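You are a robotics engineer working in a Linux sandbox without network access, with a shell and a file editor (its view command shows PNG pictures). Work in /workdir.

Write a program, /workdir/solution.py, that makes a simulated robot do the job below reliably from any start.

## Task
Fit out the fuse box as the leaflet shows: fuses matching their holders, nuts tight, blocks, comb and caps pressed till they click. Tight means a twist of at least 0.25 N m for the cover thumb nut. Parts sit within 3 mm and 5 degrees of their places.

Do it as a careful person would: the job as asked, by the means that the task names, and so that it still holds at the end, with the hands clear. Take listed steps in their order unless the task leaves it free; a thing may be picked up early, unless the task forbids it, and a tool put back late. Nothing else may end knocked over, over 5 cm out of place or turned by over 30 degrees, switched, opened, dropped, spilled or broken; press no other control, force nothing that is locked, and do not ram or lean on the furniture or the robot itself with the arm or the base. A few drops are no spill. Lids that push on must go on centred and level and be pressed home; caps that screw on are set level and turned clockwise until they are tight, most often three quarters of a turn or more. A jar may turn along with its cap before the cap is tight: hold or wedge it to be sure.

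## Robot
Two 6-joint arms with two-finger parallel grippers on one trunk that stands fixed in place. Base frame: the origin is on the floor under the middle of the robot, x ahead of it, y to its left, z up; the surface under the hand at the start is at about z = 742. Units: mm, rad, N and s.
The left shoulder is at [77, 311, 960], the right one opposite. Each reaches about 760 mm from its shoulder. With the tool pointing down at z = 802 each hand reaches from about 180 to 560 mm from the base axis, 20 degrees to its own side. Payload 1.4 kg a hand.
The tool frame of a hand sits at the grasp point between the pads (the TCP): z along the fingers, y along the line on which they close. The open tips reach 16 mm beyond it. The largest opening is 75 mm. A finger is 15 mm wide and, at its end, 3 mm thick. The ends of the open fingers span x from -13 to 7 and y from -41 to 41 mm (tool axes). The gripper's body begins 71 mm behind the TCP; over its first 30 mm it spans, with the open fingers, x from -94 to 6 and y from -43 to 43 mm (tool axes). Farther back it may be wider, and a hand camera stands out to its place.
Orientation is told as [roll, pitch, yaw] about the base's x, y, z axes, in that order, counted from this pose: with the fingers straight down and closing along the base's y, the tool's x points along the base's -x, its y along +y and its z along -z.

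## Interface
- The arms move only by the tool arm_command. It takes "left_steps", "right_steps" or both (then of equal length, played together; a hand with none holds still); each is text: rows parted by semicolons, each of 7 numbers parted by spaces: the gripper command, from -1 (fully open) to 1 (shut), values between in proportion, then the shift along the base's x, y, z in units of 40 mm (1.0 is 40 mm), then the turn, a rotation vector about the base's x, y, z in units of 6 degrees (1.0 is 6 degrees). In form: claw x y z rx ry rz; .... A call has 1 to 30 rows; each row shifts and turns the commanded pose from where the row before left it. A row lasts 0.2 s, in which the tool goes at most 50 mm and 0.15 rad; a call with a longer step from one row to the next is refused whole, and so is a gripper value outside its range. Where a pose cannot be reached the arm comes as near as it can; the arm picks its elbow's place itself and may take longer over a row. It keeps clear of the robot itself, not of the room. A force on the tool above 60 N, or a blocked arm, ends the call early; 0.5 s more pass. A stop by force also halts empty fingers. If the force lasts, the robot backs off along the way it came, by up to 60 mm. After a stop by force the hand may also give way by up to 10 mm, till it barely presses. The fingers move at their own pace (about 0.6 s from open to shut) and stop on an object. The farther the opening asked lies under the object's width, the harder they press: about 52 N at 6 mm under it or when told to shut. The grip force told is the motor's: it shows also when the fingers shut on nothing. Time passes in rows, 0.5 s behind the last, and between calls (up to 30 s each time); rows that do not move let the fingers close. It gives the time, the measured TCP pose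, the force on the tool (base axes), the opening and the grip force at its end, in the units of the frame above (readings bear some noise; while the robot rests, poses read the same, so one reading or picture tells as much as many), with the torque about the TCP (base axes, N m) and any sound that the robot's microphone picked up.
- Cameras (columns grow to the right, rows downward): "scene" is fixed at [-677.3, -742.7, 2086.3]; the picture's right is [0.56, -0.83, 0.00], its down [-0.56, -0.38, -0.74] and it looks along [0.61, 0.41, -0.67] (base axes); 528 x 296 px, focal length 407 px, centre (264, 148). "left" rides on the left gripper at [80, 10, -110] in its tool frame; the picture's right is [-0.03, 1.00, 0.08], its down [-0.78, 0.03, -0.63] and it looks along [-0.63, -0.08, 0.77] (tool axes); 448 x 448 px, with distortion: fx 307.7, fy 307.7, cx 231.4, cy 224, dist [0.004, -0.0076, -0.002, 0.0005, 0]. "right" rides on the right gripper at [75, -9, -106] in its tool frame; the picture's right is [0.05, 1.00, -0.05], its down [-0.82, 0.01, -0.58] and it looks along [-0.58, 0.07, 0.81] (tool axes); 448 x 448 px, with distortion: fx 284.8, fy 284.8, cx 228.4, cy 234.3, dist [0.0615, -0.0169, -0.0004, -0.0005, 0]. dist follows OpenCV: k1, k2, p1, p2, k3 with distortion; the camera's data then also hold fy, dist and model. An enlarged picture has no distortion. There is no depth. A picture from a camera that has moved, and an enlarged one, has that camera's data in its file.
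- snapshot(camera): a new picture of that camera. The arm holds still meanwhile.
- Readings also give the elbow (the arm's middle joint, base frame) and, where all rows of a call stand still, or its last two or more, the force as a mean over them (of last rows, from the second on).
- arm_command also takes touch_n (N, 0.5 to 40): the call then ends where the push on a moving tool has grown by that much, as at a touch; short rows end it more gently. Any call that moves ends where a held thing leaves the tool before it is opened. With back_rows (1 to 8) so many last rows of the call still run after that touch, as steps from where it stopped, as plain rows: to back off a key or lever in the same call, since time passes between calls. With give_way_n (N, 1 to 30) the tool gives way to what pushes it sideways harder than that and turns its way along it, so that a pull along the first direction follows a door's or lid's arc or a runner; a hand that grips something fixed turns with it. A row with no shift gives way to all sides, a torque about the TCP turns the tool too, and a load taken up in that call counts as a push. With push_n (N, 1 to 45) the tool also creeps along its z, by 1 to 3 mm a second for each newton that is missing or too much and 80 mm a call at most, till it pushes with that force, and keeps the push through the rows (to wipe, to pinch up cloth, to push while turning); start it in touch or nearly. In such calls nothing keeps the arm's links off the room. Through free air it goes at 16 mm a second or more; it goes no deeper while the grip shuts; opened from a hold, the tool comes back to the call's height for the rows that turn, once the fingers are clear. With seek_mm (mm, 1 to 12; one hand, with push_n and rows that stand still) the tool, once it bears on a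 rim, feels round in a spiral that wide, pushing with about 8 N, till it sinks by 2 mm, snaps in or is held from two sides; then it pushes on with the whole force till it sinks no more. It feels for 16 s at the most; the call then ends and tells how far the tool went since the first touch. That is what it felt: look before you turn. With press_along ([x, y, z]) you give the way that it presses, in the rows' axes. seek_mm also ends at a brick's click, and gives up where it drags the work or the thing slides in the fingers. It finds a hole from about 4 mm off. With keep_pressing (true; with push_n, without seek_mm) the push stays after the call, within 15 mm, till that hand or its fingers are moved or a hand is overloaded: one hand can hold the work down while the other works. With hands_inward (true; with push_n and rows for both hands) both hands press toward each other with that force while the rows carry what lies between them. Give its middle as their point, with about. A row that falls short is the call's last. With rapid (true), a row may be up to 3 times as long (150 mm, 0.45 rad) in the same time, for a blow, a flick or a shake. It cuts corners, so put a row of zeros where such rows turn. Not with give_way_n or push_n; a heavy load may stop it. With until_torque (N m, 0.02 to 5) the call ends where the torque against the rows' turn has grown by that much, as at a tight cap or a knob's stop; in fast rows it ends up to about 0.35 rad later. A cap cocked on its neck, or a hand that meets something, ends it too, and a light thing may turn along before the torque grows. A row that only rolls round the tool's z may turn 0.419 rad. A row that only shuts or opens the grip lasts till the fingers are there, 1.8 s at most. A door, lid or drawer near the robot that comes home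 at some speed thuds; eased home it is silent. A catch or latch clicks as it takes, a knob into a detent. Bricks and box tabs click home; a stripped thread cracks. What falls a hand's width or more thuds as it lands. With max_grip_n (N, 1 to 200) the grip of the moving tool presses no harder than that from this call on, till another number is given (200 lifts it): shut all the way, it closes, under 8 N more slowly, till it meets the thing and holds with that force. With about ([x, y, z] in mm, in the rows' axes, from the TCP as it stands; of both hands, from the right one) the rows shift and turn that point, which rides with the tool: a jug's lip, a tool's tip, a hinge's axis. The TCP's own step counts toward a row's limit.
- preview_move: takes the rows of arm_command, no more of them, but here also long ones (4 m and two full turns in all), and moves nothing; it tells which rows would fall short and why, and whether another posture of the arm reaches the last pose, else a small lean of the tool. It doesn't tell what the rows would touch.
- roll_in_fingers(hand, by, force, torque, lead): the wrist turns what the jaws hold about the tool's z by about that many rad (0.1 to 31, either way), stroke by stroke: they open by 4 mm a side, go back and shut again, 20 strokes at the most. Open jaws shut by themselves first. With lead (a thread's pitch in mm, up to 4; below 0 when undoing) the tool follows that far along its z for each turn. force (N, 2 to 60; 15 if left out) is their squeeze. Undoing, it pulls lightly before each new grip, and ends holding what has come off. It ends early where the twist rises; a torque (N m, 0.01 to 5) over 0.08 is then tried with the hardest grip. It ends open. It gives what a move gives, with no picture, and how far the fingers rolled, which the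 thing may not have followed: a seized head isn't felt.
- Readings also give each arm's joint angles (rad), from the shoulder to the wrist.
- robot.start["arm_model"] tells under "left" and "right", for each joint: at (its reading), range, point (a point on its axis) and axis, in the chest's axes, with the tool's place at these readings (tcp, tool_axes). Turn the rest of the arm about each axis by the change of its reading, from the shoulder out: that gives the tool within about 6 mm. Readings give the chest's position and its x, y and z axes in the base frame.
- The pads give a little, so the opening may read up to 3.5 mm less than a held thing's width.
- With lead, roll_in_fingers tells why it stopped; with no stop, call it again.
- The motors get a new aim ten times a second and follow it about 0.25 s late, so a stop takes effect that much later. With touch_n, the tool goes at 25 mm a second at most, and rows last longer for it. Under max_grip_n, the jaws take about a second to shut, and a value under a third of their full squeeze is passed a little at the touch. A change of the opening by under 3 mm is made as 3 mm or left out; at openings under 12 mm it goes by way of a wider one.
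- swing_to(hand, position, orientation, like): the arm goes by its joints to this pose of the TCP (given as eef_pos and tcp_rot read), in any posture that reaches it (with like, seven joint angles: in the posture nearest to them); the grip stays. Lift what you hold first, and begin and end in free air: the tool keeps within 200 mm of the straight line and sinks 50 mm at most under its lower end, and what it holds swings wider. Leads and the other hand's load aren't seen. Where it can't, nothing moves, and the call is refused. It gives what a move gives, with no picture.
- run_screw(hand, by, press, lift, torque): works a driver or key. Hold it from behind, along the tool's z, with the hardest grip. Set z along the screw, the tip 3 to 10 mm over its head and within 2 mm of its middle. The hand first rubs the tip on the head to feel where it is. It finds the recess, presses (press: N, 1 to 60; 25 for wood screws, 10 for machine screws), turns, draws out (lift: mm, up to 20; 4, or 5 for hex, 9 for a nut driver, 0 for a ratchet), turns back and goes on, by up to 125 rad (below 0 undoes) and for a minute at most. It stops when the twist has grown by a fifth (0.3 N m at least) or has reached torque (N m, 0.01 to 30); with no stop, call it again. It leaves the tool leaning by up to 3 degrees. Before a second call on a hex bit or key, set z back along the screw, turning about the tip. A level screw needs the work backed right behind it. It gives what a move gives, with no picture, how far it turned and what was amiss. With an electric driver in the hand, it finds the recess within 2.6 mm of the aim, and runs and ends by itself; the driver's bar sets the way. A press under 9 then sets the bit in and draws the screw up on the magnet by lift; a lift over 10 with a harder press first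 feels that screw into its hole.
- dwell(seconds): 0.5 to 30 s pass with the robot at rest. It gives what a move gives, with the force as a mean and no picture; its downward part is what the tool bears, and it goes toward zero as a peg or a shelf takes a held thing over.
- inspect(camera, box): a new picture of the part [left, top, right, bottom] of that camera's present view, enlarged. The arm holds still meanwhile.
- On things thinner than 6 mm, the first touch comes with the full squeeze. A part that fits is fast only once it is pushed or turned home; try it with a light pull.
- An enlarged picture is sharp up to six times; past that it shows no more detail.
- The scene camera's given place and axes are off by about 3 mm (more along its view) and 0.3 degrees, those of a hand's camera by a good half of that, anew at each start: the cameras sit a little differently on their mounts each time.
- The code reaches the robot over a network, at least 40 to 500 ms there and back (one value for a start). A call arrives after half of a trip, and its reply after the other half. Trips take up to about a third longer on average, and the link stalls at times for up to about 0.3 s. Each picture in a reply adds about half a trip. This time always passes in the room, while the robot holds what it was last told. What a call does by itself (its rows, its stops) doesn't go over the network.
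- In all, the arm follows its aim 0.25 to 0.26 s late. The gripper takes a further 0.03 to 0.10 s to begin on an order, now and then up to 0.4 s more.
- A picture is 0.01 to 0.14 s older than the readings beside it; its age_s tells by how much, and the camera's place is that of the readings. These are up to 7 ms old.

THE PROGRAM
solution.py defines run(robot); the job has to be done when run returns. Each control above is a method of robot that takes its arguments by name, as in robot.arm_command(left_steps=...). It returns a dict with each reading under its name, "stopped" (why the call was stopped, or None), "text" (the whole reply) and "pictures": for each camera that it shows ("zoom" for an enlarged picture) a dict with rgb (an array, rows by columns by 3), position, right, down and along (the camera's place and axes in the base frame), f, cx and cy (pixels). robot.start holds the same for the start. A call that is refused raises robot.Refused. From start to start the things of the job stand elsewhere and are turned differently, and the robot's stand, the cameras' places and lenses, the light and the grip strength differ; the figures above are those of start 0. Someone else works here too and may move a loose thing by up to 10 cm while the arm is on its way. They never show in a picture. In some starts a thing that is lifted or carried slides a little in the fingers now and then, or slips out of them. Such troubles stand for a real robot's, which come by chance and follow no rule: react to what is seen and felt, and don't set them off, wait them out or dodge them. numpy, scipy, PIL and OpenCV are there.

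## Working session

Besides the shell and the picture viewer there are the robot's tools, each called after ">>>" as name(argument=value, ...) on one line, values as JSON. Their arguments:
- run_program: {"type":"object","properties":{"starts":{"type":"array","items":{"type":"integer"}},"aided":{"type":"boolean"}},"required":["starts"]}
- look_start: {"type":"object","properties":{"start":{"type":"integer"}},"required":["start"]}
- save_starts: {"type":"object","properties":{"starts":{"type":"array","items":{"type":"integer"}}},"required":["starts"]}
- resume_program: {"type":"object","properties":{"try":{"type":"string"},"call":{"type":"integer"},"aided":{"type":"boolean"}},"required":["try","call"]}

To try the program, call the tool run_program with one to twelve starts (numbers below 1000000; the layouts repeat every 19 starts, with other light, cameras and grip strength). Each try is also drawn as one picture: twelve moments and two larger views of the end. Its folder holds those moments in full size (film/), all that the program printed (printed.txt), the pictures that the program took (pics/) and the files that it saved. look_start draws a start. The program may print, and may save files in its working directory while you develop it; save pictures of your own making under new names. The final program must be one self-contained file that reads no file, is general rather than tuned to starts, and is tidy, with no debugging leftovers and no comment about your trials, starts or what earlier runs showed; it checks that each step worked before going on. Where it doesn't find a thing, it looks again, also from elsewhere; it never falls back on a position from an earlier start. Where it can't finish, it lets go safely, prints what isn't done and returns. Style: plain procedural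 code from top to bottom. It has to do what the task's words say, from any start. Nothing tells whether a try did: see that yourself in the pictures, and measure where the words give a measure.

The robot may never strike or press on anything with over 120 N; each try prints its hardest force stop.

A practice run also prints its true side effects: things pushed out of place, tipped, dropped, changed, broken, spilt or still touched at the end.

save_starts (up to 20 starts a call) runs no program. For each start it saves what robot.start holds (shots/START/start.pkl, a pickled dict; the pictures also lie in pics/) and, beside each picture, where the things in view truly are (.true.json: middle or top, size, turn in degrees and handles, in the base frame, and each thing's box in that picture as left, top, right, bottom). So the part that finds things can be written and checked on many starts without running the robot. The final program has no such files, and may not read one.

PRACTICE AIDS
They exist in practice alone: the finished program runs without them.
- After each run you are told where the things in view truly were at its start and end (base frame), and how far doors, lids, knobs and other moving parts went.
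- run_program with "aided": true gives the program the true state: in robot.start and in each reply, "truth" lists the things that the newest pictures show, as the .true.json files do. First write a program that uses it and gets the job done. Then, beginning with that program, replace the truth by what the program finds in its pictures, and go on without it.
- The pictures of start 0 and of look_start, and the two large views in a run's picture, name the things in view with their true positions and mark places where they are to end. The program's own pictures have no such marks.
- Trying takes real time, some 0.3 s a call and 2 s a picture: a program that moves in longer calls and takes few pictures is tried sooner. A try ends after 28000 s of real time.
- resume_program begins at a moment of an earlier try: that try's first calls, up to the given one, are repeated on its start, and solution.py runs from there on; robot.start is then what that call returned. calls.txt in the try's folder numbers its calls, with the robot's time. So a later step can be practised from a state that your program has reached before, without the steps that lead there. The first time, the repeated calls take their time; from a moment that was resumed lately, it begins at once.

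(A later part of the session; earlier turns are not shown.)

```bash
cd /workdir; cat src/h_survey.py src/i_plan.py
```

```text
# ---------------------------------------------------------------------------
# Looking the table over
# ---------------------------------------------------------------------------
# Where each hand looks, on its own side, and with how much roll (degrees)
SURVEY_SPOTS = ((270, 630, -30), (500, 630, -60), (720, 600, -30), (740, 390, 0), (740, 190, -20), (740, 0, 40),
                (580, -20, 90), (580, 200, 30), (580, 420, -20), (420, 500, -40), (420, 300, 10), (420, 100, 50),
                (270, 0, -30), (270, 220, 0), (270, 440, 30))
# From which sides each hand looks at the box to learn its errors: direction, distance, roll (degrees) and elbow (rad)
BOX_TOUR = (((-1, 0.2, 0.5), 260, 0, None), ((-0.4, 1, 0.7), 220, -70, None), ((-0.2, 0.6, 1), 220, -40, 0.5),
            ((-0.2, 0, 1), 220, 40, 0.65), ((-0.4, 0, 1), 220, 80, None), ((-0.6, 0.3, 1), 220, 0, None))


def shoulder_side(arm, spot):
    """The direction from which an arm sees a spot with ease."""
    return unit(arm_base(arm.hand) - np.multiply(spot, (1, 1, 0)))


def nearest_arm(world, spot):
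    return world.arms[int(spot[1] < 0)]


def overview(world, arm, spot, direction, roll):
    look_from(world, arm, [spot], direction, 360, roll=roll)
    return [picture(world, arm, box) for box in ((0, 0, 448, 448), (0, 0, 256, 256), (192, 0, 448, 256))]


def with_tints(views):
    for view in views:
        view.tints = tint_map(view)
    return views


def balance_white(arm, views):
    pixels = np.concatenate([v.image[::4, ::4].reshape(-1, 3) for v in views if v.arm is arm])
    pixels = pixels[pixels.max(1) < 245]
    pixels = pixels[pixels.min(1) >= np.percentile(pixels.min(1), 92)]
    arm.gains = 1 / np.median(pixels / pixels.mean(1, keepdims=True), 0).astype(np.float32)


def read_label(world, thing, views):
    """A block looks the same from both ends but for its print. Turn its pose round if that shows at the wrong end."""
    patch = thing.size * np.array(list(itertools.product(range(-6, 7), range(-19, -9), [NOSE_Z])))
    for view in views:
        eye, ends = view.camera[:3, 3], [apply(T, patch) for T in (thing.T, thing.T @ HALF_TURN)]
        hiding = bodies_of(world) + [(solids, view.camera @ T) for solids, T in view.riders]
        shown = np.all([in_sight(eye, points, hiding).reshape(13, -1) for points in ends], (0, 2))
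        at = project(view, apply(inverse(view.camera), ends)).astype(np.float32)
        if shown.sum() > 4 and 0 < at.min() < at.max() < len(view.image) and unit(eye - ends[0][0]) @ thing.T[:3, 2] > 0.2:
            lines = cv2.remap(view.image, at[..., 0], at[..., 1], cv2.INTER_LINEAR).reshape(2, 13, -1, 3)[:, shown]
            printed, plain = np.median(length(lines.std(2)), 1) + 1
            log(thing, 'label', printed, plain, shown.mean())
            if max(printed, plain) > 2 * min(printed, plain):
                thing.T, thing.ends_known = thing.T if printed > plain else thing.T @ HALF_TURN, True


def read_pins(world, comb, views):
    """One of the comb's pins stands apart from the others. Turn its pose over if they fit better that way."""
    as_found, turned_over = (fit_edges(views, solids_of(comb)[2:], T, [(solids_of(comb)[:2], T)], [0.1] * 6, (1,)).support
                             for T in (comb.T, comb.T @ HALF_TURN))
    log(comb, 'pins', as_found, turned_over)
    if turned_over > as_found:
        comb.T = comb.T @ HALF_TURN
    comb.ends_known = abs(turned_over - as_found) > 0.2


def read_strips(box, views):
    """The coloured strips on the box's floor tell which way round it stands and where each holder goes."""
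    points = box.size * np.array([[(a + t * (b - a), y, FLOOR_Z) for t in (0.2, 0.5, 0.8) for y in (-51, 51)]
                                  for a, b in zip(SLOT_EDGES[1:], SLOT_EDGES[2:])])
    readings = []
    for T in (box.T, box.T @ HALF_TURN):
        tints = np.concatenate([tints_at(view, apply(inverse(view.camera) @ T, points)) for view in views], 1)
        readings += [(sum((row == TINTS.index(colour)).sum() for row, colour in zip(tints, order)), order, T)
                     for order in itertools.permutations(COLOURS)]
    _, box.colour, box.T = max(readings, key=lambda reading: reading[0])
    log(box, box.colour, sorted(int(r[0]) for r in readings)[-3:])


def examine(world, arm, thing, T):
    """Have a close look at a place where the thing may lie, and note it down if it does."""
    look, flat = [close_up(world, arm, corners_at(thing, T))], on_table(world, thing, T)
    spread = (0.2, 0.2, 5, 5, 5, 1) if flat else (3, 3, 3, 3, 3, 1.5)
    fit = fit_widely(look, solids_of(thing), T, bodies_of(world, thing), spread, (6, 3, 1.5, 1))
    log(thing, 'examine', fit.support, centre_of(thing, T), centre_of(thing, fit.T) - centre_of(thing, T), draw=(look, solids_of(thing), fit.T))
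    thing.T = None if fit.support < 0.55 else laid_flat(world, thing, fit.T) if flat else fit.T
    if thing.T is not None and not thing.ends_known:
        if thing.kind in BLOCKS:
            read_label(world, thing, look)
        elif thing.kind == "comb":
            read_pins(world, thing, look)
    return look


def confirm(world, thing, T):
    centre = centre_of(thing, T)
    arm = nearest_arm(world, centre)
    direction = shoulder_side(arm, centre) + 0.9 * T[:3, 2] * (thing.kind in BLOCKS) + EZ * (thing.kind == "comb")
    look_from(world, arm, apply(T, corners_of(solids_of(thing))), direction, 260, thing)
    return examine(world, arm, thing, T)


def find_in(world, views, thorough):
    """Find the missing things in these views, the larger ones first. Returns the close looks that it took."""
    looks = []
    for (kind, _), alike in itertools.groupby([t for t in world.things if t.T is None], lambda t: (t.kind, t.colour)):
        missing, tries = list(alike), 3
        missing[0].ends_known = False
        for guess in candidates(world, views, missing[0], kind in ROUND and not thorough):
            centre = centre_of(missing[0], guess.T)
            if kind == "rack":
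                missing[0].T = guess.T
                log(missing[0], guess.colour, guess.support, centre)
            elif all(length(centre - centre_of(t)) > 15 for t in world.things if t.T is not None):
                with suppress(Trouble):
                    looks.append(confirm(world, missing[0], guess.T))
                tries -= missing[0].T is None
            missing = [t for t in missing if t.T is None]
            if not missing or not tries:
                break
    return looks


def search(world, near):
    """Look for the missing things: first round the given place, then all over the table."""
    places = [(x, y * side) for x, y, _ in SURVEY_SPOTS for side in (-1, 1)]
    ring = [near[:2] + step for step in np.array([(0, 0), (0, 110), (0, -110), (-110, 0), (110, 0)])]
    views = []
    for k, place in enumerate(ring + sorted(places, key=lambda p: length(p - near[:2]))):
        if all(t.T is not None for t in world.things):
            return
        spot = np.append(np.clip(place, (270, -650), (760, 650)), world.table_z)
        views = views[-3:] + with_tints(overview(world, nearest_arm(world, spot), spot, EZ, (-1) ** k))
        find_in(world, views, False)
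        find_in(world, views, True)
    if any(t.T is None for t in world.things):
        raise Trouble("not found: " + ", ".join(name_of(t) for t in world.things if t.T is None))


def recalibrate(world, looks):
    things = [t for t in world.things if t.T is not None and t.kind not in ("leaflet", "rack")]
    for _ in range(2):
        e = calibrate(world, [s for thing in things for s in further_sightings(world, looks, thing)])
        update_cameras(looks)
        log(None, 'calibrated', len(e), np.percentile(e, [50, 90]), 1000 * world.size, world.table_z)


def survey(world):
    """Find everything on the table, and learn on the way how the arms' readings err."""
    box, looks = world.box, []
    for arm, (x, y, roll) in itertools.product(world.arms, SURVEY_SPOTS):
        spot = (x, y * SIDE[arm.hand], world.table_z)
        looks.append(overview(world, arm, spot, shoulder_side(arm, spot), roll * SIDE[arm.hand] * DEG))
    views = list(itertools.chain(*looks))
    for arm in world.arms:
        balance_white(arm, views)
    with_tints(views)
    large = [t for t in world.things if t.kind in BLOCKS + ("box", "cover")]
    calibrate(world, [s for thing in large for s in first_sightings(world, looks, thing)])
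    update_cameras(looks)
    box.T = fit_along_rail(views[::3], box, box.T, bodies_of(world, box), (0.01, 0.01, 2, 5, 5, 0.01)).T
    recalibrate(world, looks)
    for thing in large[1:]:
        thing.T = None
    world.leaflet.T = leaflet_search([without(view, bodies_of(world)) for view in views[::3]], world.table_z)
    looks += find_in(world, views, False)
    search(world, np.array([680, 0]))
    world.unexplored = []
    read_strips(box, views)
    corners = corners_of(solids_of(box)[1:])
    for arm, ((x, y, z), distance, roll, elbow) in itertools.product(world.arms[::-1], BOX_TOUR):
        look_from(world, arm, apply(box.T, corners), (x, y * SIDE[arm.hand], z), distance, box,
                  roll=roll * SIDE[arm.hand] * DEG, elbow=elbow)
        looks.append([close_up(world, arm, apply(box.T, corners[side * corners[:, 0] > 0])) for side in (-1, 1)])
    recalibrate(world, looks)
    return looks


# ---------------------------------------------------------------------------
# Planning: which hand takes a part, by which grip, and where it is put down or handed over on the way
# ---------------------------------------------------------------------------
BLOCK_Z = 24.5
HANDY_PLACES, REGRIP_PLACES = ((360, 380), (360, -380)), ((330, 0), (380, 300), (380, -300))
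# How far a part goes straight down onto its seat, and how far the hand may lean there (degrees)
STRAIGHT = {"isolator": 21, "holder": 21, "comb": 12, "cover": 21, "nut": 18, "fuse": 28, "cap": 18}
MOST_LEAN = {"isolator": 32, "holder": 32, "comb": 42, "cover": 52, "nut": 42, "fuse": 52, "cap": 42}


def seat_of(world, thing, place):
    """The pose in the box's frame of a part in this slot (from the isolator's, which is 0) or on this side."""
    x = SLOT_EDGES[place:place + 2].mean() if thing.kind != "nut" else STUD_X * place
    return shift(world.size * np.array({
        "comb": (4.1, TERMINAL_Y, BLOCK_Z + SHOULDER_Z - 8.6), "cover": (0, 0, RIM_Z), "nut": (x, 0, RIM_Z + COVER_Z),
        "fuse": (x, 0, BLOCK_Z + SHOULDER_Z), "cap": (x, 0, BLOCK_Z + NOSE_Z)}.get(thing.kind, (x, 0, BLOCK_Z))))


def grip_table(rows):
    return Record(T=np.reshape([row[0] for row in rows], (-1, 4, 4)), width=np.array([row[1] for row in rows]),
                  cost=np.array([row[2] for row in rows]))


@functools.lru_cache(None)
def grips_of(kind, size):
    """The ways to hold a kind of thing: the tool's pose in the thing's frame, the width held, and a cost."""
    half = 17.8 if kind == "isolator" else 10.8
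    pinches = {
        "cover": [((x, -45.85, 40), EY, 14.9, abs(x) / 50) for x in (0, -25, 25)]
                 + [((x, 0, 27), EX, 39.2, 12) for x in (-82.4, 82.4)] + [((0, 42.45, 27), EY, 39.2, 6)],
        "comb": [((0, y, 21.5), EX, 24, abs(y) / 3) for y in (0, -3, 3)] + [((0, 0, 22.5), EY, 9.6, 0)]
                + [((x, y, 11.55), EZ, 5.9, 1) for x in (-36, -31, 36) for y in (-4, 4)],
        "fuse": [((x, 0, 33), EY, 10, abs(x) / 7) for x in (0, -3.5, 3.5)],
        "cap": [((0, 0, 14), EY, 18.8, 0)] + [((x, 0, 18), EY, 18.8, 1) for x in (-2, 2)],
        "nut": [((0, 0, 11), EY, 24.6, 0)] + [((x, 0, 13.5), EY, 24.6, 1) for x in (-2, 2)],
    }.get(kind, [((x, 0, 44), EY, 44, abs(x) / 20) for x in (0, -4, 4)]
          + [((0, y, z), EX, 2 * half, 1) for y, z in ((0, 40), (-30, 18), (30, 18))]
          + [((0, y, 14.9), EZ, SHOULDER_Z, 1) for y in (-35, 35)])
    angles, grips = np.arange(0, 360, 5) * DEG, []
    for point, axis, width, cost in pinches:
        for y in (axis, -axis):
            z = rot(axis, angles) @ np.roll(axis, 1)
            frames = pose(np.stack([np.cross(y, z), y + 0 * z, z], -1), size * np.array(point) - PAD_Z * z)
            grips += [(T, size * width, cost) for T in frames]
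    return grip_table(grips)


def alike_poses(thing, T):
    """Groups of poses that a round thing's symmetry makes the same as T; those in a group differ only in heading."""
    if thing.kind not in ROUND:
        return [T[None]]
    end_over_end = shift(2 * middle_of(solids_of(thing)) * EZ) @ spin(EY, math.pi)
    if abs(T[2, 2]) > 0.5:
        return [T @ spin(EZ, np.arange(0, 180, 15) * DEG)]
    return [T[None], (T @ end_over_end)[None]][:1 + (thing.kind == "fuse")]


def slanted_grips(world, thing):
    """Grips with one finger lower than the other. They reach farther, but serve only to bring a thing nearer."""
    grips, found = grips_of(thing.kind, thing.size), []
    height = np.ptp(apply(thing.T, corners_of(solids_of(thing)))[:, 2])
    for T, width in zip(thing.T @ grips.T, grips.width):
        for slant in np.array([-35, -25, -15, 15, 25, 35]) * DEG if T[2, 2] < -0.55 else ():
            slanted = T @ shift(14 * EZ) @ spin(EX, slant) @ shift(-14 * EZ)
            across = round(width + 0.5 * height * abs(slant))
            tips = apply(slanted, gripper_balls(across + 7)[0][:12])[:, 2]
            if (width + 3) * abs(slanted[2, 1]) < height - 4:
                slanted[2, 3] += world.table_z + max(1.3 - tips.min(), height - 9 - tips.reshape(2, -1).min(1).max())
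                found.append((inverse(thing.T) @ slanted, across, 3 + 8 * abs(slant)))
    return grip_table(found)


def grip_costs(world, thing, poses, grips, maps, straight=12, spare=7):
    """What each grip of each arm costs (endless if it can't be had) at poses that differ only in heading and place."""
    costs = np.full((len(poses), 2, len(grips.T)), np.inf)
    alone = height_maps(world.table_z, [(solids_of(thing), poses[0])])
    lean = np.arccos(-(poses[0] @ grips.T)[:, 2, 2].clip(-1, 1))
    for (k, arm), width in itertools.product(enumerate(world.arms), np.unique(grips.width[lean < 70 * DEG])):
        which = np.flatnonzero((lean < 70 * DEG) & (grips.width == width))
        tips, body = (apply(poses[0] @ grips.T[which], balls) for balls in hand_balls(arm, width + 7))
        which = which[(headroom(alone[TIGHT], tips) > 0) & (headroom(alone[HAND_BALL], body) > 0)]
        rows, columns = np.nonzero(arm_joints(arm.hand, poses[:, None] @ grips.T[which])[1] > -0.1)
        if len(rows):
            q, room = joints_for(arm, poses[rows] @ grips.T[which[columns]])
            room = np.minimum(room, arm_joints(arm.hand, shift(straight * EZ) @ arm_chain(arm.hand, q)[0])[1])
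            cost = strain(room)
            cramped = (clearance(arm, q, width + 12, maps, EASY) < 1) & (cost < np.inf)
            if cramped.any():
                cost[cramped] += np.where(clearance(arm, q[cramped], width + spare, maps) < 0, np.inf, 0.5)
            pads = apply(poses[rows] @ grips.T[which[columns]], gripper_balls(round(width - 3))[0])
            costs[rows, k, which[columns]] = np.where(headroom(maps[TIGHT], pads) < -0.5, np.inf, cost)
    return costs + 0.8 * lean ** 2 + 0.3 * grips.cost


def seat_costs(world, thing, seat):
    """The poses on a seat, and the costs of the grips there."""
    poses, grips = alike_poses(thing, world.box.T @ seat)[0], grips_of(thing.kind, thing.size)
    costs = grip_costs(world, thing, poses, grips, surroundings(world, thing), STRAIGHT[thing.kind] + 5, 3)
    lean = np.arccos(-grips.T[:, 2, 2].clip(-1, 1)) / (MOST_LEAN[thing.kind] * DEG)
    return poses, costs + np.where((lean < 1) & (grips.cost < 1), 1.5 * lean ** 2, np.inf)


def free_spots(world, thing, maps, wishes):
    """For each wished place, a spot on the table near it that has room for the thing and the fingers."""
    room = 10 * ndimage.distance_transform_edt(maps[HAND_BALL][::10, ::10] < 10 * (world.table_z + HAND_BALL + 2))
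    room -= length(np.ptp(corners_of(solids_of(thing))[:, :2], axis=0)) / 2
    places = MAP_CORNER + 10 * np.stack(np.indices(room.shape)[::-1], -1)
    scores = [np.where(room > 0, np.minimum(room, 45), -1e4) - 0.2 * length(places - wish) for wish in wishes]
    return [(*places.reshape(-1, 2)[score.argmax()], world.table_z) for score in scores]


def rests_of(world, thing, may_turn=True):
    """How the thing can be put down: as it lies or, with a sure grip, nearer to upright."""
    rests = [shift(-np.append(centre_of(thing)[:2], world.table_z)) @ laid_flat(world, thing, thing.T)]
    if thing.T[2, 2] < 0.5 and thing.kind != "comb" and may_turn:
        rests += resting_poses(thing.kind, solids_of(thing))[:1 + (thing.T[2, 2] < -0.5)]
    return rests


def stations(world, thing, rests, grips, maps, wishes):
    """Poses in which the thing can be put down near these places, and the costs of the grips there."""
    places = shift(free_spots(world, thing, maps, wishes))[:, None] @ spin(EZ, np.arange(0, 360, 20) * DEG)
    groups = [places.reshape(-1, 4, 4) @ rest for rest in rests]
    return np.concatenate(groups), np.concatenate([grip_costs(world, thing, g, grips, maps, 25) for g in groups])


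def handovers(world, thing, grips, to_go):
    """For each grip of each arm: the cost onward if the other hand takes the thing over, in what pose and by which grip."""
    turns = np.array(list(itertools.product(range(0, 360, 20), (-35, 0, 35), range(-90, 91, 30)))) * DEG
    poses = pose(Rotation.from_euler("ZYX", turns).as_matrix(), (380, 0, world.table_z + 190))
    T = poses[:, None] @ grips.T
    efforts = [strain(arm_joints(arm.hand, T)[1] - 0.15) + np.where(T[..., 2, 2] < -0.25, 0, np.inf)
               + np.where(SIDE[arm.hand] * apply(T, WRIST_IN_TOOL)[..., 1] > 70, 0, np.inf) for arm in world.arms]
    costs, meetings = np.full(to_go.shape, np.inf), {}
    for k, (giver, taker) in enumerate((world.arms, world.arms[::-1])):
        for taken in np.argsort(to_go[1 - k])[:min(12, np.isfinite(to_go[1 - k]).sum())]:
            clouds = [cKDTree(apply(grips.T[taken], balls)) for balls in hand_balls(taker, grips.width[taken] + 14)]
            both = efforts[k] + efforts[1 - k][:, taken, None] + to_go[1 - k, taken] + 2
            for given in np.flatnonzero(both.min(0) < costs[k]):
                room = min(cloud.query(apply(grips.T[given], balls))[0].min() - radius - other_radius
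                           for balls, radius in zip(hand_balls(giver, grips.width[given] + 10), (2, HAND_BALL))
                           for cloud, other_radius in zip(clouds, (2, HAND_BALL)))
                if room > 1 and both[:, given].min() + 6 / room < costs[k, given]:
                    costs[k, given] = both[:, given].min() + 6 / room
                    meetings[k, given] = poses[both[:, given].argmin()], taken
    return costs, meetings


def way_out(world, thing):
    """How far a part must come straight up from where it is, and how little wider than it the fingers may open."""
    return (12, 7) if on_table(world, thing, thing.T) else (STRAIGHT[thing.kind] + 5, 4)


def pick_costs(world, thing, grips, also=()):
    """The poses that the thing may be taken to have, and the costs of the grips; those like earlier ones cost more."""
    maps, groups = surroundings(world, thing, also), alike_poses(thing, thing.T)
    costs = np.concatenate([grip_costs(world, thing, g, grips, maps, *way_out(world, thing)) for g in groups])
    for tried in thing.grips_tried:
        costs += 0.5 * ((grips.T[:, :3, :3] * tried[:3, :3]).sum((1, 2)) > 2.9)
    return np.concatenate(groups), costs


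def best_leg(world, grips, starts, picks, to_go):
    """The start of the cheapest way: its pose, arm and grip."""
    start, k, grip = np.unravel_index((picks + to_go).argmin(), picks.shape)
    return Record(start=starts[start], arm=world.arms[k], index=(k, grip), grip=grips.T[grip], width=grips.width[grip],
                  cost=(picks + to_go).min(), end=None, taken=None)


def leg_to_seat(world, thing, seat):
    """The next leg of a part's way: to its seat, to the other hand, or to a place on the table to be gripped anew."""
    grips = grips_of(thing.kind, thing.size)
    (starts, picks), (seats, mounts) = pick_costs(world, thing, grips), seat_costs(world, thing, seat)
    finish = mounts.min(0)
    leg = best_leg(world, grips, starts, picks, finish)
    if leg.cost > 2.5 + picks.min():
        places, puts = stations(world, thing, rests_of(world, thing), grips, surroundings(world, thing), REGRIP_PLACES)
        handed, meetings = handovers(world, thing, grips, finish) if thing.kind == "comb" else (finish, {})
        to_go = np.minimum(finish, handed)
        for _ in range(4):
            by_table = puts + (puts + to_go).min((1, 2), keepdims=True) + 1.5
            to_go = np.minimum(to_go, by_table.min(0))
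        leg = best_leg(world, grips, starts, picks, to_go)
        if to_go[leg.index] < min(finish[leg.index], handed[leg.index]):
            leg.end = places[by_table[(..., *leg.index)].argmin()]
        elif to_go[leg.index] < finish[leg.index]:
            meeting, taken = meetings[leg.index]
            leg.taken = Record(start=meeting, grip=grips.T[taken], width=grips.width[taken])
            leg.index = 1 - leg.index[0], taken
    leg.seat = inverse(world.box.T) @ seats[mounts[(..., *leg.index)].argmin()]
    return leg


def leg_aside(world, thing, grips):
    """A leg to a handy place on the table, where the thing should stand upright if that is easily done."""
    starts, picks = pick_costs(world, thing, grips)
    rests = rests_of(world, thing, grips is grips_of(thing.kind, thing.size))
    places, puts = stations(world, thing, rests, grips, surroundings(world, thing, world.reserved), HANDY_PLACES)
    puts += 2 * (places[:, 2, 2, None, None] < 0.5)
    leg = best_leg(world, grips, starts, picks, puts.min(0))
    leg.end = places[puts[(..., *leg.index)].argmin()]
    return leg
```

```bash
cd /workdir; cat src/b_shapes.py; cat tools/dev_solution.py tools/dev.py tools/lg.sh tools/ed.py tools/dry.py
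```

```text
# ---------------------------------------------------------------------------
# Shapes: each kind of thing is a list of convex solids, in mm at size 1
# ---------------------------------------------------------------------------
PAINT = {
    "white": (225, 225, 220), "grey": (95, 100, 110), "black": (35, 35, 38), "steel": (170, 170, 175),
    "blue": (35, 75, 180), "red": (195, 35, 40), "green": (45, 140, 60), "yellow": (235, 195, 45),
    "orange": (215, 85, 35), "copper": (215, 130, 75), "board": (185, 135, 100), "pine": (240, 205, 160),
    "table": (100, 85, 75), "paper": (220, 220, 220), "gloss": (75, 78, 85),
}


def solid(corners, paint, trust=1.0):
    """A convex solid: its planes, and its edges with the two planes that meet in each."""
    corners = np.asarray(corners, float)
    hull = ConvexHull(corners)
    first, plane_of = np.unique(hull.equations.round(4) + 0.0, axis=0, return_index=True, return_inverse=True)[1:]
    planes, edges = hull.equations[first], []
    for i, neighbours in enumerate(hull.neighbors):
        for j in neighbours:
            if plane_of[i] < plane_of[j]:
                ends = corners[np.intersect1d(hull.simplices[i], hull.simplices[j])]
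                edges.append([ends[0], ends[1], planes[plane_of[i], :3], planes[plane_of[j], :3]])
    middle = (corners.min(0) + corners.max(0)) / 2
    return Record(corners=corners, planes=planes, edges=np.array(edges), paint=paint, trust=trust,
                  middle=middle, radius=np.linalg.norm(corners - middle, axis=1).max())


def cuboid(x, y, z, paint, trust=1.0, bevel=0.0):
    """A box. A range given as one number runs from its negative to it."""
    spans = np.array([(-v, v) if np.isscalar(v) else sorted(v) for v in (x, y, z)], float)
    insets = [bevel * (1 - axis) for axis in np.eye(3)] if bevel else [np.zeros(3)]
    corners = [c for inset in insets for c in itertools.product(*(spans + np.outer(inset, (1, -1))))]
    return solid(corners, paint, trust)


def turned(x, y, profile, paint, trust=1.0, sides=15):
    """A solid of revolution about z through (x, y), from its (radius, height) pairs."""
    angles = np.arange(sides) * 2 * math.pi / sides
    swell = 1 + (math.pi / sides) ** 2 / 4
    return solid([(x + swell * r * math.cos(a), y + swell * r * math.sin(a), z) for r, z in profile for a in angles],
                 paint, trust)


def rod(x, y, radius, z, paint, trust=1.0, sides=11):
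    return turned(x, y, [(radius, z[0]), (radius, z[1])], paint, trust, sides)


def mark(x, y, z, paint, trust=1.0):
    return cuboid(x, y, (z - 0.1, z + 0.05), paint, trust)


COLOURS = ("blue", "red", "green", "yellow")
BLOCKS, ROUND, CLICKING = ("isolator", "holder"), ("fuse", "cap", "nut"), ("isolator", "holder", "comb", "cap")
SHOULDER_Z, NOSE_Z, NOSE_Y, TERMINAL_Y = 29.8, 54.0, 22.0, 37.0
FLOOR_Z, RAIL_Z, RIM_Z, STUD_X, STUD_Z = 22.8, 30.0, 44.4, 85.0, 89.3
COVER_Z = 30.75
SLOT_EDGES = np.array([-62.5, -26.1, -4.0, 18.1, 40.2, 62.3])
COMB_PINS = (-48.0, -19.2, 2.9, 24.9, 47.0)


def block_shape(half, paint, top):
    return [cuboid(half, 45, (5.8, SHOULDER_Z), "white"), cuboid(half, NOSE_Y, (SHOULDER_Z, top), paint),
            cuboid(half, (18.2, 45), (0, 5.8), "white", 0.3, 1.1), cuboid(half, (-18.2, -45), (0, 5.8), "white", 0.3, 1.1)]


def box_shape(strips):
    solids = [cuboid(125, 90, (0, 19.6), "board", 0.2, 1.5), cuboid(102, 62, (19.6, FLOOR_Z), "white", 0.5),
              cuboid(68, 17.4, (FLOOR_Z, RAIL_Z), "grey")]
    solids += [mark((x - 6, x + 6), 2.5, RAIL_Z, "black") for x in range(-50, 51, 20)]
    for s in (-1, 1):
        solids += [cuboid((99 * s, 102 * s), 62, (FLOOR_Z, RIM_Z), "white"),
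                   cuboid(99, (59 * s, 62 * s), (FLOOR_Z, RIM_Z), "white"),
                   cuboid((62.6 * s, 68.7 * s), 17.1, (29, 41.8), "grey", 0.5, 1),
                   rod(STUD_X * s, 0, 6, (FLOOR_Z, 72), "white", 0.5), rod(STUD_X * s, 0, 2.4, (72, STUD_Z), "steel", 0.5)]
        solids += [mark((a + 0.8, b - 0.8), (47.7 * s, 56.4 * s), FLOOR_Z, paint)
                   for a, b, paint in zip(SLOT_EDGES, SLOT_EDGES[1:], strips)]
    return solids


def cover_shape():
    plate = (COVER_Z - 3, COVER_Z)
    solids = [cuboid(36.8, (-53.3, -38.4), (COVER_Z - 1, 45.4), "grey", 0.5, 1), mark(35, (-51.9, -39.7), 45.4, "white", 0.5)]
    for s in (-1, 1):
        solids += [cuboid(102, (22.9 * s, 62 * s), plate, "white"), cuboid((62.85 * s, 102 * s), 22.9, plate, "white"),
                   cuboid((99 * s, 102 * s), 62, (0, plate[0]), "white", 0.5),
                   cuboid(99, (59 * s, 62 * s), (0, plate[0]), "white", 0.5),
                   mark((STUD_X * s - 3.25, STUD_X * s + 3.25), 3.25, COVER_Z, "black")]
    return solids


@functools.lru_cache(None)
def shape(kind, colour=None, size=1.0):
    """The solids of a kind of thing, with the origin in the middle of its underside."""
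    if kind == "leaflet":
        return [solid([(x, y, z) for x, z in ((0, 0), (126, 270), (170, 0)) for y in (-215, 215)], "paper")]
    if size != 1:
        return [solid(s.corners * size, s.paint, s.trust) for s in shape(kind, colour)]
    if kind == "box":
        return box_shape(("grey",) + colour if colour else ())
    if kind == "cover":
        return cover_shape()
    if kind == "rack":
        return [cuboid(100, 45, (0, 20), "pine")]
    if kind == "isolator":
        return block_shape(17.8, "grey", 53.5) + [cuboid(13, 4.2, (52.5, 63), "black", 0.1, 1)]
    if kind == "holder":
        return block_shape(10.8, colour, NOSE_Z) + [rod(0, 0, 5.65, (NOSE_Z - 0.1, NOSE_Z + 0.05), "black")]
    if kind == "comb":
        return ([cuboid(54.5, 5, (8.6, 14.5), "orange"), cuboid(12, 4.8, (13.5, 26), "orange", 1, 1)]
                + [turned(x, 0, [(1.2, 0), (2, 3), (2, 8.6)], "copper", 0.5, 7) for x in COMB_PINS])
    if kind == "fuse":
        return [rod(0, 0, 5, (0, 9), "table", 0), rod(0, 0, 4.8, (9, 29), colour, 1, 15),
                rod(0, 0, 5, (29, 37.2), "table", 0, 15), turned(0, 0, [(5, 37.2), (4.2, 38)], "steel")]
    if kind == "cap":
        return [turned(0, 0, [(9.4, 0), (9.4, 17.6), (8, 20), (1, 21)], "black")]
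    return [turned(0, 0, [(11.9, 3.6), (12.3, 4), (12.3, 13.6), (11.9, 14)], "black", 0.7),
            rod(0, 0, 11.8, (6, 14.05), "gloss", 0.7, 15), rod(0, 0, 6.9, (0, 3.6), "black", 0.3),
            rod(0, 0, 2.8, (-0.05, 14.1), "black", 2)]


def corners_of(solids):
    return np.concatenate([s.corners for s in solids])


def middle_of(solids):
    corners = corners_of(solids)
    return (corners.min(0) + corners.max(0)) / 2


def resting_poses(kind, solids):
    """The ways a thing can lie on a level top at height 0, with its middle over the origin; upright comes first."""
    turns = {"holder": [(EY, 90), (EY, 180), (EX, 90)], "isolator": [(EY, 90), (EX, 90)], "fuse": [(EY, 90)],
             "cap": [(EY, 90), (EY, 180)], "nut": [(EY, 90), (EY, 180)],
             "comb": [(EX, 90), (EX, -90), (EX, 180)]}.get(kind, [])
    poses = [spin(axis, angle * DEG) @ shift(-middle_of(solids)) for axis, angle in [(EZ, 0)] * (kind != "comb") + turns]
    return [shift(-apply(T, corners_of(solids))[:, 2].min() * EZ) @ T for T in poses]


@functools.lru_cache(None)
def gripper_shape(gap):
    """What the gripper hides from its own camera, with a margin."""
    solids = [cuboid((-94, 8), 65, (-100, -60), "black", 0)]
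    for s in (-1, 1):
        cuts = [[(x, s * (gap / 2 + y), z) for x in (back, 9) for y in (-2, thick)]
                for z, back, thick in ((19, -8, 5), (-12, -37, 11), (-45, -80, 25), (-70, -92, 25))]
        solids += [solid(cuts[0] + cuts[1], "black", 0), solid(cuts[1] + cuts[2] + cuts[3], "black", 0)]
    return solids
import sys,os; sys.path[:0]=['/workdir/tools']
from sv import *
from dev import Rec
import lib,traceback
def run(robot):
    cv2.setNumThreads(1); LOG[0]=open('log.txt','w'); PICS[0]=0; robot=ROBOT[0]=Rec(robot)
    ck=open('/workdir/ck.txt').read().split(); script=ck[1:] and open('/workdir/tools/'+ck[1]).read()
    try:
        if robot.start['time']>0: w=upgrade(pickle.load(open('/workdir/runs/'+ck[0],'rb'))); w.robot=robot; robot.n=w.n; log(None,'resumed',*[(arm_joints(a.hand,read_pose(robot.start,a.hand))[0]-a.q)*1000 for a in w.arms])
        else: w=new_world(robot); survey(w); checkpoint(w)
        if script: exec(script,{**vars(lib),**globals(),'w':w})
        else: do_job(w)
    except BaseException as e:
        traceback.print_exc(file=LOG[0]); LOG[0].flush(); print(robot.n,repr(e)[:80])
    print(round(time.process_time()))
import pickle, numpy as np, cv2, time
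class Rec:
    """dev wrapper that logs every call"""
    def __init__(s, robot, name='log.pkl'):
        s.r=robot; s.start=robot.start; s.Refused=robot.Refused; s.f=open(name,'wb'); s.n=0
        s.put('start',{},robot.start)
    def put(s,name,kw,rep):
        d=dict(rep) if isinstance(rep,dict) else {'refused':str(rep)}
        if 'pictures' in d: d['pictures']={k:{a:(b if a!='rgb' else cv2.imencode('.jpg',b[:,:,::-1],[cv2.IMWRITE_JPEG_QUALITY,97,cv2.IMWRITE_JPEG_SAMPLING_FACTOR,cv2.IMWRITE_JPEG_SAMPLING_FACTOR_444])[1]) for a,b in v.items()} for k,v in d['pictures'].items()}
        if d.get('truth'): s.truth=d['truth']['things'] if isinstance(d['truth'],dict) else d['truth']
        d['wall']=time.time(); d['cpu']=time.process_time()
        pickle.dump((s.n,name,kw,d),s.f); s.f.flush()
    def __getattr__(s,name):
        fn=getattr(s.r,name)
        def call(**kw):
            s.n+=1
            if s.n>2700: raise SystemExit('too many calls')
            try: rep=fn(**kw)
            except s.r.Refused as e:
                s.put(name,kw,e); raise
            s.put(name,kw,rep); return rep
        return call
def rundir(run):
    import glob,os
    return run if isinstance(run,str) and os.path.isdir(run) else glob.glob(f'/workdir/runs/{int(run):03d}_*')[0]
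def decode(v):
    if v['rgb'].ndim!=3: v['rgb']=cv2.imdecode(v['rgb'],1)[:,:,::-1].copy()
    return v
def load(run, pics=True):
    out=[]
    with open(rundir(run)+'/log.pkl','rb') as f:
        while True:
            try: e=pickle.load(f)
            except (EOFError,pickle.UnpicklingError): break
            if pics:
                for k,v in e[3].get('pictures',{}).items(): decode(v)
            out.append(e)
    return out
class Replay:
    """feeds logged replies back: arm calls return the last reading before the next picture"""
    class Refused(Exception): pass
    def __init__(s,run,first=0): s.L=load(run,False); s.start=s.L[0][3]; s.k=first
    def inspect(s,**kw):
        s.k+=1
        while s.L[s.k][1]!='inspect': s.k+=1
        assert s.L[s.k][2]['camera']==kw['camera']
        return {'pictures':{'zoom':decode(dict(s.L[s.k][3]['pictures']['zoom']))}}
    def arm_command(s,**kw):
        k=s.k+1
        while k<len(s.L) and s.L[k][1]!='inspect': k+=1
        while 'left_eef_pos' not in s.L[k-1][3]: k-=1
        return s.L[k-1][3]
#!/bin/bash
# lg.sh RUN FROM TO [regex]
cat /workdir/runs/$1*/log.txt | awk -v a=${2:-0} -v b=${3:-99999} '($1+0>=a && $1+0<=b) || ($1+0==0 && b==99999)' | grep -E "${4:-.}" | grep -v '^    ' | cut -c1-150
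import glob
def sub(f,a,b):
    f=glob.glob(f'/workdir/src/{f}*')[0] if '/' not in f else f
    s=open(f).read(); assert s.count(a)==1,(f,a,s.count(a)); open(f,'w').write(s.replace(a,b))
def redef(name,text):
    """replace top-level function name (with decorators) by text"""
    import ast
    for f in glob.glob('/workdir/src/*.py'):
        s=open(f).read(); L=s.split('\n')
        for n in ast.parse(s).body:
            if isinstance(n,ast.FunctionDef) and n.name==name:
                a=min([n.lineno]+[d.lineno for d in n.decorator_list])-1
                new=text.strip('\n').split('\n') if text.strip() else []
                open(f,'w').write('\n'.join(L[:a]+new+L[n.end_lineno+(0 if new else 2):])); return
    raise KeyError(name)
"""dry run of the planner: dry.py L3 | runs/x/ck183.pkl ..."""
import sys; sys.path[:0]=['/workdir/tools']
from off import *
import lib
OUT=[]
def tag(t): return (t.colour[0] if isinstance(t.colour,str) else '')+t.kind[:3]
def pick_up(w,t,leg):
    leg.arm.held=t; OUT.append(f"{tag(t) if t is not w.last else ''}{leg.arm.hand[0].upper()}{math.acos(min(1,-(leg.start@leg.grip)[2,2]))/DEG:.0f}"+'s'*int(abs((leg.start@leg.grip)[2,1])>.1)); w.last=t; w.legs+=1; w.cost=leg.cost; return True
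def put_down(w,a,P): a.held.T=P; a.held=None
def hand_over(w,a,leg): other_arm(w,a).held,a.held=a.held,None; OUT.append('H')
def mount(w,a,seat):
    t=a.held; t.seat=seat; a.held=None; note_box(w,w.box.T)
    if w.cost>2.5: OUT.append(f'({w.cost:.1f})')
    if t.kind=='nut': OUT.append(f'<{max(len(longest_stroke(w,a,t)) for a in w.arms)*7.5:.0f}>')
def drag(w,a,start,move,o,p):
    OUT.append(f'DRAG{move[:2].round()}{math.acos(min(1,-start[2,2]))/DEG:.0f}z{apply(start,14*EZ)[2]-w.table_z:.0f}'); w.before={t.number:t.T for t in w.things}
def search(w,near):
    for t in w.things:
        if t.T is None: T=w.before[t.number]; t.T=shift(near-centre_of(t,T))@T
nop=lambda *a,**k:None
vars(lib).update(pick_up=pick_up,put_down=put_down,hand_over=hand_over,mount=mount,drag=drag,find_box=nop,search=search,checkpoint=nop,log=nop,clear_hands=nop,persist=lambda w,s,*a:s(w,*a))
def dry(n):
    OUT.clear(); w=old_world(n[1:]) if n[0]=='L' else upgrade(pickle.load(open(n,'rb'))); w.reserved=[]; w.last=None; w.legs=0; t0=time.time()
    try: lib.do_job(w)
    except Trouble as e: OUT.append('!!'+str(e)); cv2.imwrite(f'/tmp/fail_{n.replace("/","_")}.png',top_view(w)); pickle.dump(w,open('/tmp/fail.pkl','wb'))
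    return ' '.join([n,str(w.legs),f'{time.time()-t0:.0f}s',*OUT])
if __name__=='__main__':
    import multiprocessing; cv2.setNumThreads(1)
    for r in multiprocessing.Pool(2).imap(dry,sys.argv[1:]): print(r,flush=True)
```

```bash
cd /workdir; cat src/a_kin.py | sed -n 60,182p; sed -n 95,181p src/c_fit.py
```

```text
def apply(T, points):
    """One point, or a list of points, carried by each pose."""
    points = np.asarray(points, float)
    if points.ndim == 1:
        return T[..., :3, :3] @ points + T[..., :3, 3]
    return points @ T[..., :3, :3].swapaxes(-1, -2) + T[..., None, :3, 3]


def nudged(T, step):
    return T @ pose(rot(step[..., :3]), step[..., 3:])


def difference(A, B):
    """The turn and the shift that lead from pose A to pose B, in A's frame."""
    D = inverse(A) @ B
    return np.concatenate([rotvec(D[..., :3, :3]), D[..., :3, 3]], -1)


# ---------------------------------------------------------------------------
# Arm kinematics. Joints: azimuth, shoulder, elbow, wrist pitch, wrist yaw, roll
# ---------------------------------------------------------------------------
SIDE = {"left": 1.0, "right": -1.0}
TOOL_DOWN = np.diag([-1.0, 1.0, -1.0])
SHOULDER_OUT, UPPER_ARM, FOREARM, ELBOW_BEND, WRIST_LINK = 20.0, 264.0, 252.2, 0.2402, 73.9
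WRIST_IN_TOOL = np.array([-44.0, 0.0, -166.4])
JOINT_LOW = np.array([-2.5, -1.535, 0.24, -1.535, -1.535, -2.059])
JOINT_HIGH = np.array([2.5, 2.059, 3.054, 1.535, 1.535, 2.059])
JOINT_USUAL = np.array([0.0, 0.6, 1.6, 1.0, 0.0, 0.0])
JOINT_LAG = np.array([0.0024, 0.0047, 0.004, 0.0022, 0.003, 0.003])
JOINT_STIFFNESS = np.array([80.0, 80.0, 80.0, 10.0, 10.0, 10.0])

# How far the true arm may differ from its readings: the joints' offsets, gains, give under weight and play,
# a turn and a shift of the whole arm, and the seat of the camera on the hand.
ERROR_SPREAD = np.concatenate([
    np.array([0.5, 0.5, 0.5, 2.5, 2.5, 2.5]) * DEG, np.full(6, 0.4 * DEG),
    np.array([0.01, 0.05, 0.05, 0.5, 0.5, 0.5]) * DEG, np.full(6, 0.1 * DEG),
    np.repeat([1.0 * DEG, 12.0], 3), np.repeat([0.2 * DEG, 1.8], 3)])


def arm_base(hand):
    return np.array([60.0, 300.0 * SIDE[hand], 960.1])


def read_joints(reply, hand):
    q, s = reply[hand + "_joint angles"], SIDE[hand]
    return np.array([-s * q[0], q[1], q[3], q[4], s * (q[5] - math.pi / 2), s * q[6]])


def read_pose(reply, hand):
    turn = Rotation.from_euler("xyz", reply[hand + "_tcp_rot"]).as_matrix()
    return pose(turn @ TOOL_DOWN, reply[hand + "_eef_pos"])


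def arm_chain(hand, q):
    """The tool's pose, and a point and the axis of each joint."""
    heading = rot(EZ, q[..., 0])
    out, across = heading[..., 0], heading[..., 1]
    points = [arm_base(hand) + 0 * out, arm_base(hand) + SHOULDER_OUT * out]
    pitch = np.cumsum(q[..., 1:4], -1) - (0, ELBOW_BEND, 0)
    for k, link in enumerate((UPPER_ARM, FOREARM, WRIST_LINK)):
        points.append(points[-1] + link * (np.sin(pitch[..., k, None]) * out + np.cos(pitch[..., k, None]) * EZ))
    wrist = heading @ rot(EY, pitch[..., 2] - math.pi)
    R = wrist @ rot(EX, q[..., 4]) @ rot(EZ, q[..., 5]) @ TOOL_DOWN
    axes = np.stack([heading[..., 2], across, across, across, wrist[..., 0], -R[..., 2]], -2)
    return pose(R, points[-1] - R @ WRIST_IN_TOOL), np.stack(points + points[-1:], -2), axes


def arm_joints(hand, T):
    """The joints for a tool pose, and the room left to their limits (rad; below 0: out of reach)."""
    R, p = T[..., :3, :3], T[..., :3, 3]
    wrist = p + R @ WRIST_IN_TOOL - arm_base(hand)
    azimuth = np.arctan2(wrist[..., 1], wrist[..., 0])
    c, s = np.cos(azimuth), np.sin(azimuth)
    z_out = R[..., 0, 2] * c + R[..., 1, 2] * s
    yaw = np.arcsin(np.clip(R[..., 1, 2] * c - R[..., 0, 2] * s, -1, 1))
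    pitch = np.arctan2(z_out, R[..., 2, 2]) % (2 * math.pi)
    r = np.hypot(wrist[..., 0], wrist[..., 1]) - SHOULDER_OUT - WRIST_LINK * np.sin(pitch)
    h = wrist[..., 2] - WRIST_LINK * np.cos(pitch)
    cosine = (r * r + h * h - UPPER_ARM ** 2 - FOREARM ** 2) / (2 * UPPER_ARM * FOREARM)
    bend = np.arccos(np.clip(cosine, -1, 1))
    lift = np.arctan2(r, h) - np.arctan2(FOREARM * np.sin(bend), UPPER_ARM + FOREARM * np.cos(bend))
    hinge = np.stack([-np.cos(pitch) * c, -np.cos(pitch) * s, np.sin(pitch)], -1)
    roll = np.arctan2(-(R[..., :, 1] * hinge).sum(-1), -(R[..., :, 0] * hinge).sum(-1))
    elbow = bend + ELBOW_BEND
    q = np.stack([azimuth, lift, elbow, pitch - lift - elbow, yaw, roll], -1)
    room = np.minimum(q - JOINT_LOW, JOINT_HIGH - q)
    room[..., 2] = np.where(cosine > 1, 1 - cosine, np.minimum(room[..., 2], 2 * (1 - cosine)))
    return q, room.min(-1)


def weight_torques(T, points, axes):
    """Roughly what the arm's own weight puts on each joint (N m)."""
    centres = np.stack([points[..., 1:3, :].mean(-2), points[..., 2:4, :].mean(-2),
                        points[..., 4, :] + 50 * axes[..., 4, :], apply(T, (-44, 0, -160)), apply(T, (-40, 0, -90))], -2)
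    borne = np.triu(np.ones((6, 6)))[:, 1:] * (1.3, 1.0, 0.46, 0.35, 0.7)
    levers = borne @ centres - borne.sum(1)[:, None] * points
    return 9.81e-3 * (np.cross(levers, -EZ) * axes).sum(-1)


def joint_errors(hand, errors, q):
    """How far the joints truly are from the readings q. The whole arm's turn and shift fade as it stretches out."""
    offset, gain, give, play, whole, _ = np.split(errors, 6, -1)
    T, points, axes = arm_chain(hand, q)
    jacobian = np.concatenate([axes, np.cross(axes, arm_base(hand) - points)], -1).swapaxes(-1, -2)
    change = times(np.linalg.inv(jacobian + 1e-7 * np.eye(6)), whole)
    change /= np.maximum(np.abs(change).max(-1, keepdims=True) / 0.15, 1)
    torques = weight_torques(T, points, axes)
    return change + offset + gain * (q - JOINT_USUAL) + give * torques + play * np.tanh(torques / 0.03)


def true_tool(hand, errors, q):
    return arm_chain(hand, q + joint_errors(hand, errors, q))[0]


def joints_for(arm, T):
    """The joint readings at which the tool truly has the pose T, and the room left to their limits."""
    true, room = arm_joints(arm.hand, T)
    q = true - arm.errors[:6]
    for _ in range(3):
        q = true - joint_errors(arm.hand, arm.errors, np.maximum(q, JOINT_LOW + 0.01))
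    bend = np.minimum(q, true)[..., 2] - ELBOW_BEND
    return q, np.where(bend > 0, np.minimum(np.minimum(q - JOINT_LOW, JOINT_HIGH - q).min(-1), bend ** 2), -0.01)
    pooled, count = profile.astype(np.float32), np.ones(len(profile))
    for k in (1, 2):
        same = samples.line[k:] == samples.line[:-k]
        pooled[k:] += profile[:-k] * same[:, None, None]
        pooled[:-k] += profile[k:] * same[:, None, None]
        count[k:] += same
        count[:-k] += same
    pooled /= count[:, None, None]
    strength = edge_strength(pooled[:, 2:] - pooled[:, :-2], samples.change[:, None])
    peak = (strength[:, 1:-1] >= strength[:, :-2]) & (strength[:, 1:-1] > strength[:, 2:])
    contrast = strength[:, 1:-1] / (pooled[:, 2:-2].mean(2) + 25)
    best = (peak * np.sqrt(contrast) * np.exp(-0.7 * (steps[2:-2] / reach) ** 2)).argmax(1)
    rows = np.arange(len(best))
    a, b, c = (strength[rows, best + k] for k in range(3))
    offset = steps[best + 2] + np.clip(0.5 * (a - c) / np.minimum(a - 2 * b + c, -1e-6), -0.5, 0.5)
    samples.quality = peak[rows, best] * np.clip((contrast[rows, best] - 0.05) / 0.2, 0, 1)
    samples.found = (samples.at * samples.across).sum(1) + offset
    return samples


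def edge_equations(view, samples, T):
    """Pixel errors of matched edges, and their slopes for a turn and a shift of the body in its own frame."""
    seen = apply(T, samples.points)
    errors = (project(view, seen) * samples.across).sum(1) - samples.found
    outward = -(seen[:, :2] * samples.across).sum(1, keepdims=True) / seen[:, 2:]
    slope = (np.concatenate([samples.across, outward], 1) * view.f / seen[:, 2:]) @ T[:3, :3]
    return errors, np.concatenate([np.cross(samples.points, slope), slope], 1)


def best_shift(view, samples, reach):
    """The shift in the picture that lays the edge samples best onto its edges, and how well (0 to 1)."""
    stride = max(1, round(reach / 12))
    image = cv2.GaussianBlur(view.image.astype(np.float32), (0, 0), 0.5 + 0.7 * stride)
    slopes = [cv2.Sobel(image, -1, dx, 1 - dx, ksize=1) / (image.mean(2, keepdims=True) + 25) for dx in (1, 0)]
    steps = np.arange(-(reach // stride), reach // stride + 1) * stride
    shifts = np.stack(np.meshgrid(steps, steps), -1).reshape(-1, 2).astype(int)
    some = np.linspace(0, len(samples.at) - 1, min(120, len(samples.at))).astype(int)
    at = np.clip(samples.at[some].round().astype(int) + shifts[:, None], 0, np.array(image.shape[1::-1]) - 1)
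    gradient = sum(slopes[k][at[..., 1], at[..., 0]] * samples.across[some, k, None] for k in (0, 1))
    strength = edge_strength(gradient, samples.change[some]) * (0.5 + 0.7 * stride)
    scores = (strength / (strength + 0.2)).mean(1)
    best = (scores * (1 - 0.1 * (shifts ** 2).sum(1) / reach ** 2)).argmax()
    return shifts[best], scores[best]


def fit_edges(views, solids, T, others, spread, reaches, frame=np.eye(4)):
    """Lay a body's edges onto those in the views, searching within these reaches (mm) in turn.

    Spread is how far the pose T may be off: in degrees about the frame's axes, and in mm along them."""
    axes = np.kron(np.diag([1 / DEG, 1]), frame[:3, :3].T @ T[:3, :3])
    start, prior = T, axes.T @ np.diag(np.array(spread, float) ** -2) @ axes
    for reach in reaches:
        matches = []
        for view in views:
            to_camera = inverse(view.camera)
            hiding = [(s, to_camera @ P) for s, P in others] + view.riders
            samples = edge_samples(view, solids, to_camera @ T, hiding)
            if len(samples.at) > 5:
                samples.scale = view.f / apply(to_camera @ T, samples.points)[:, 2].mean()
                samples.reach = int(np.clip(reach * samples.scale, 2, 30))
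                matches.append((view, edge_matches(view, samples, samples.reach)))
        if not matches:
            return Record(T=start, information=prior, support=0.0, seen=0.0)
        for narrowing in (1, 2, 4, 4):
            information, gradient, agreeing = prior.copy(), prior @ difference(start, T), 0.0
            for view, samples in matches:
                errors, slopes = edge_equations(view, samples, inverse(view.camera) @ T)
                weights = samples.quality * samples.trust
                agreeing += weights @ np.exp(-0.5 * (errors / (0.8 + 0.25 * samples.scale)) ** 2)
                doubt = (0.5 + (0.15 * samples.scale) ** 2) * (1 + 0.6 * samples.scale)
                weights = weights / doubt / (1 + (errors * narrowing / samples.reach) ** 2)
                information += slopes.T @ (slopes * weights[:, None])
                gradient += slopes.T @ (weights * errors)
            T = nudged(T, -np.linalg.solve(information, gradient))
    return Record(T=T, information=information, support=agreeing / sum(s.trust.sum() for _, s in matches),
                  seen=sum(5 * len(s.at) / s.scale for _, s in matches))


def fit_widely(views, solids, T, others, spread, reaches, frame=np.eye(4)):
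    """Like fit_edges; but while the picture gives little support, it starts anew from poses off to all sides."""
    best = fit_edges(views, solids, T, others, spread, reaches, frame)
    steps = np.diag(3 * np.multiply(spread, np.repeat([DEG, 1], 3))) @ np.kron(np.eye(2), frame[:3, :3].T @ T[:3, :3])
    for step, sign in itertools.product(steps[np.greater(spread, 0.5)], (1, -1)):
        if best.support < 0.55:
            fit = fit_edges(views, solids, nudged(T, sign * step), others, spread, reaches, frame)
            best = fit if fit.support > best.support + 0.08 else best
    return best
```

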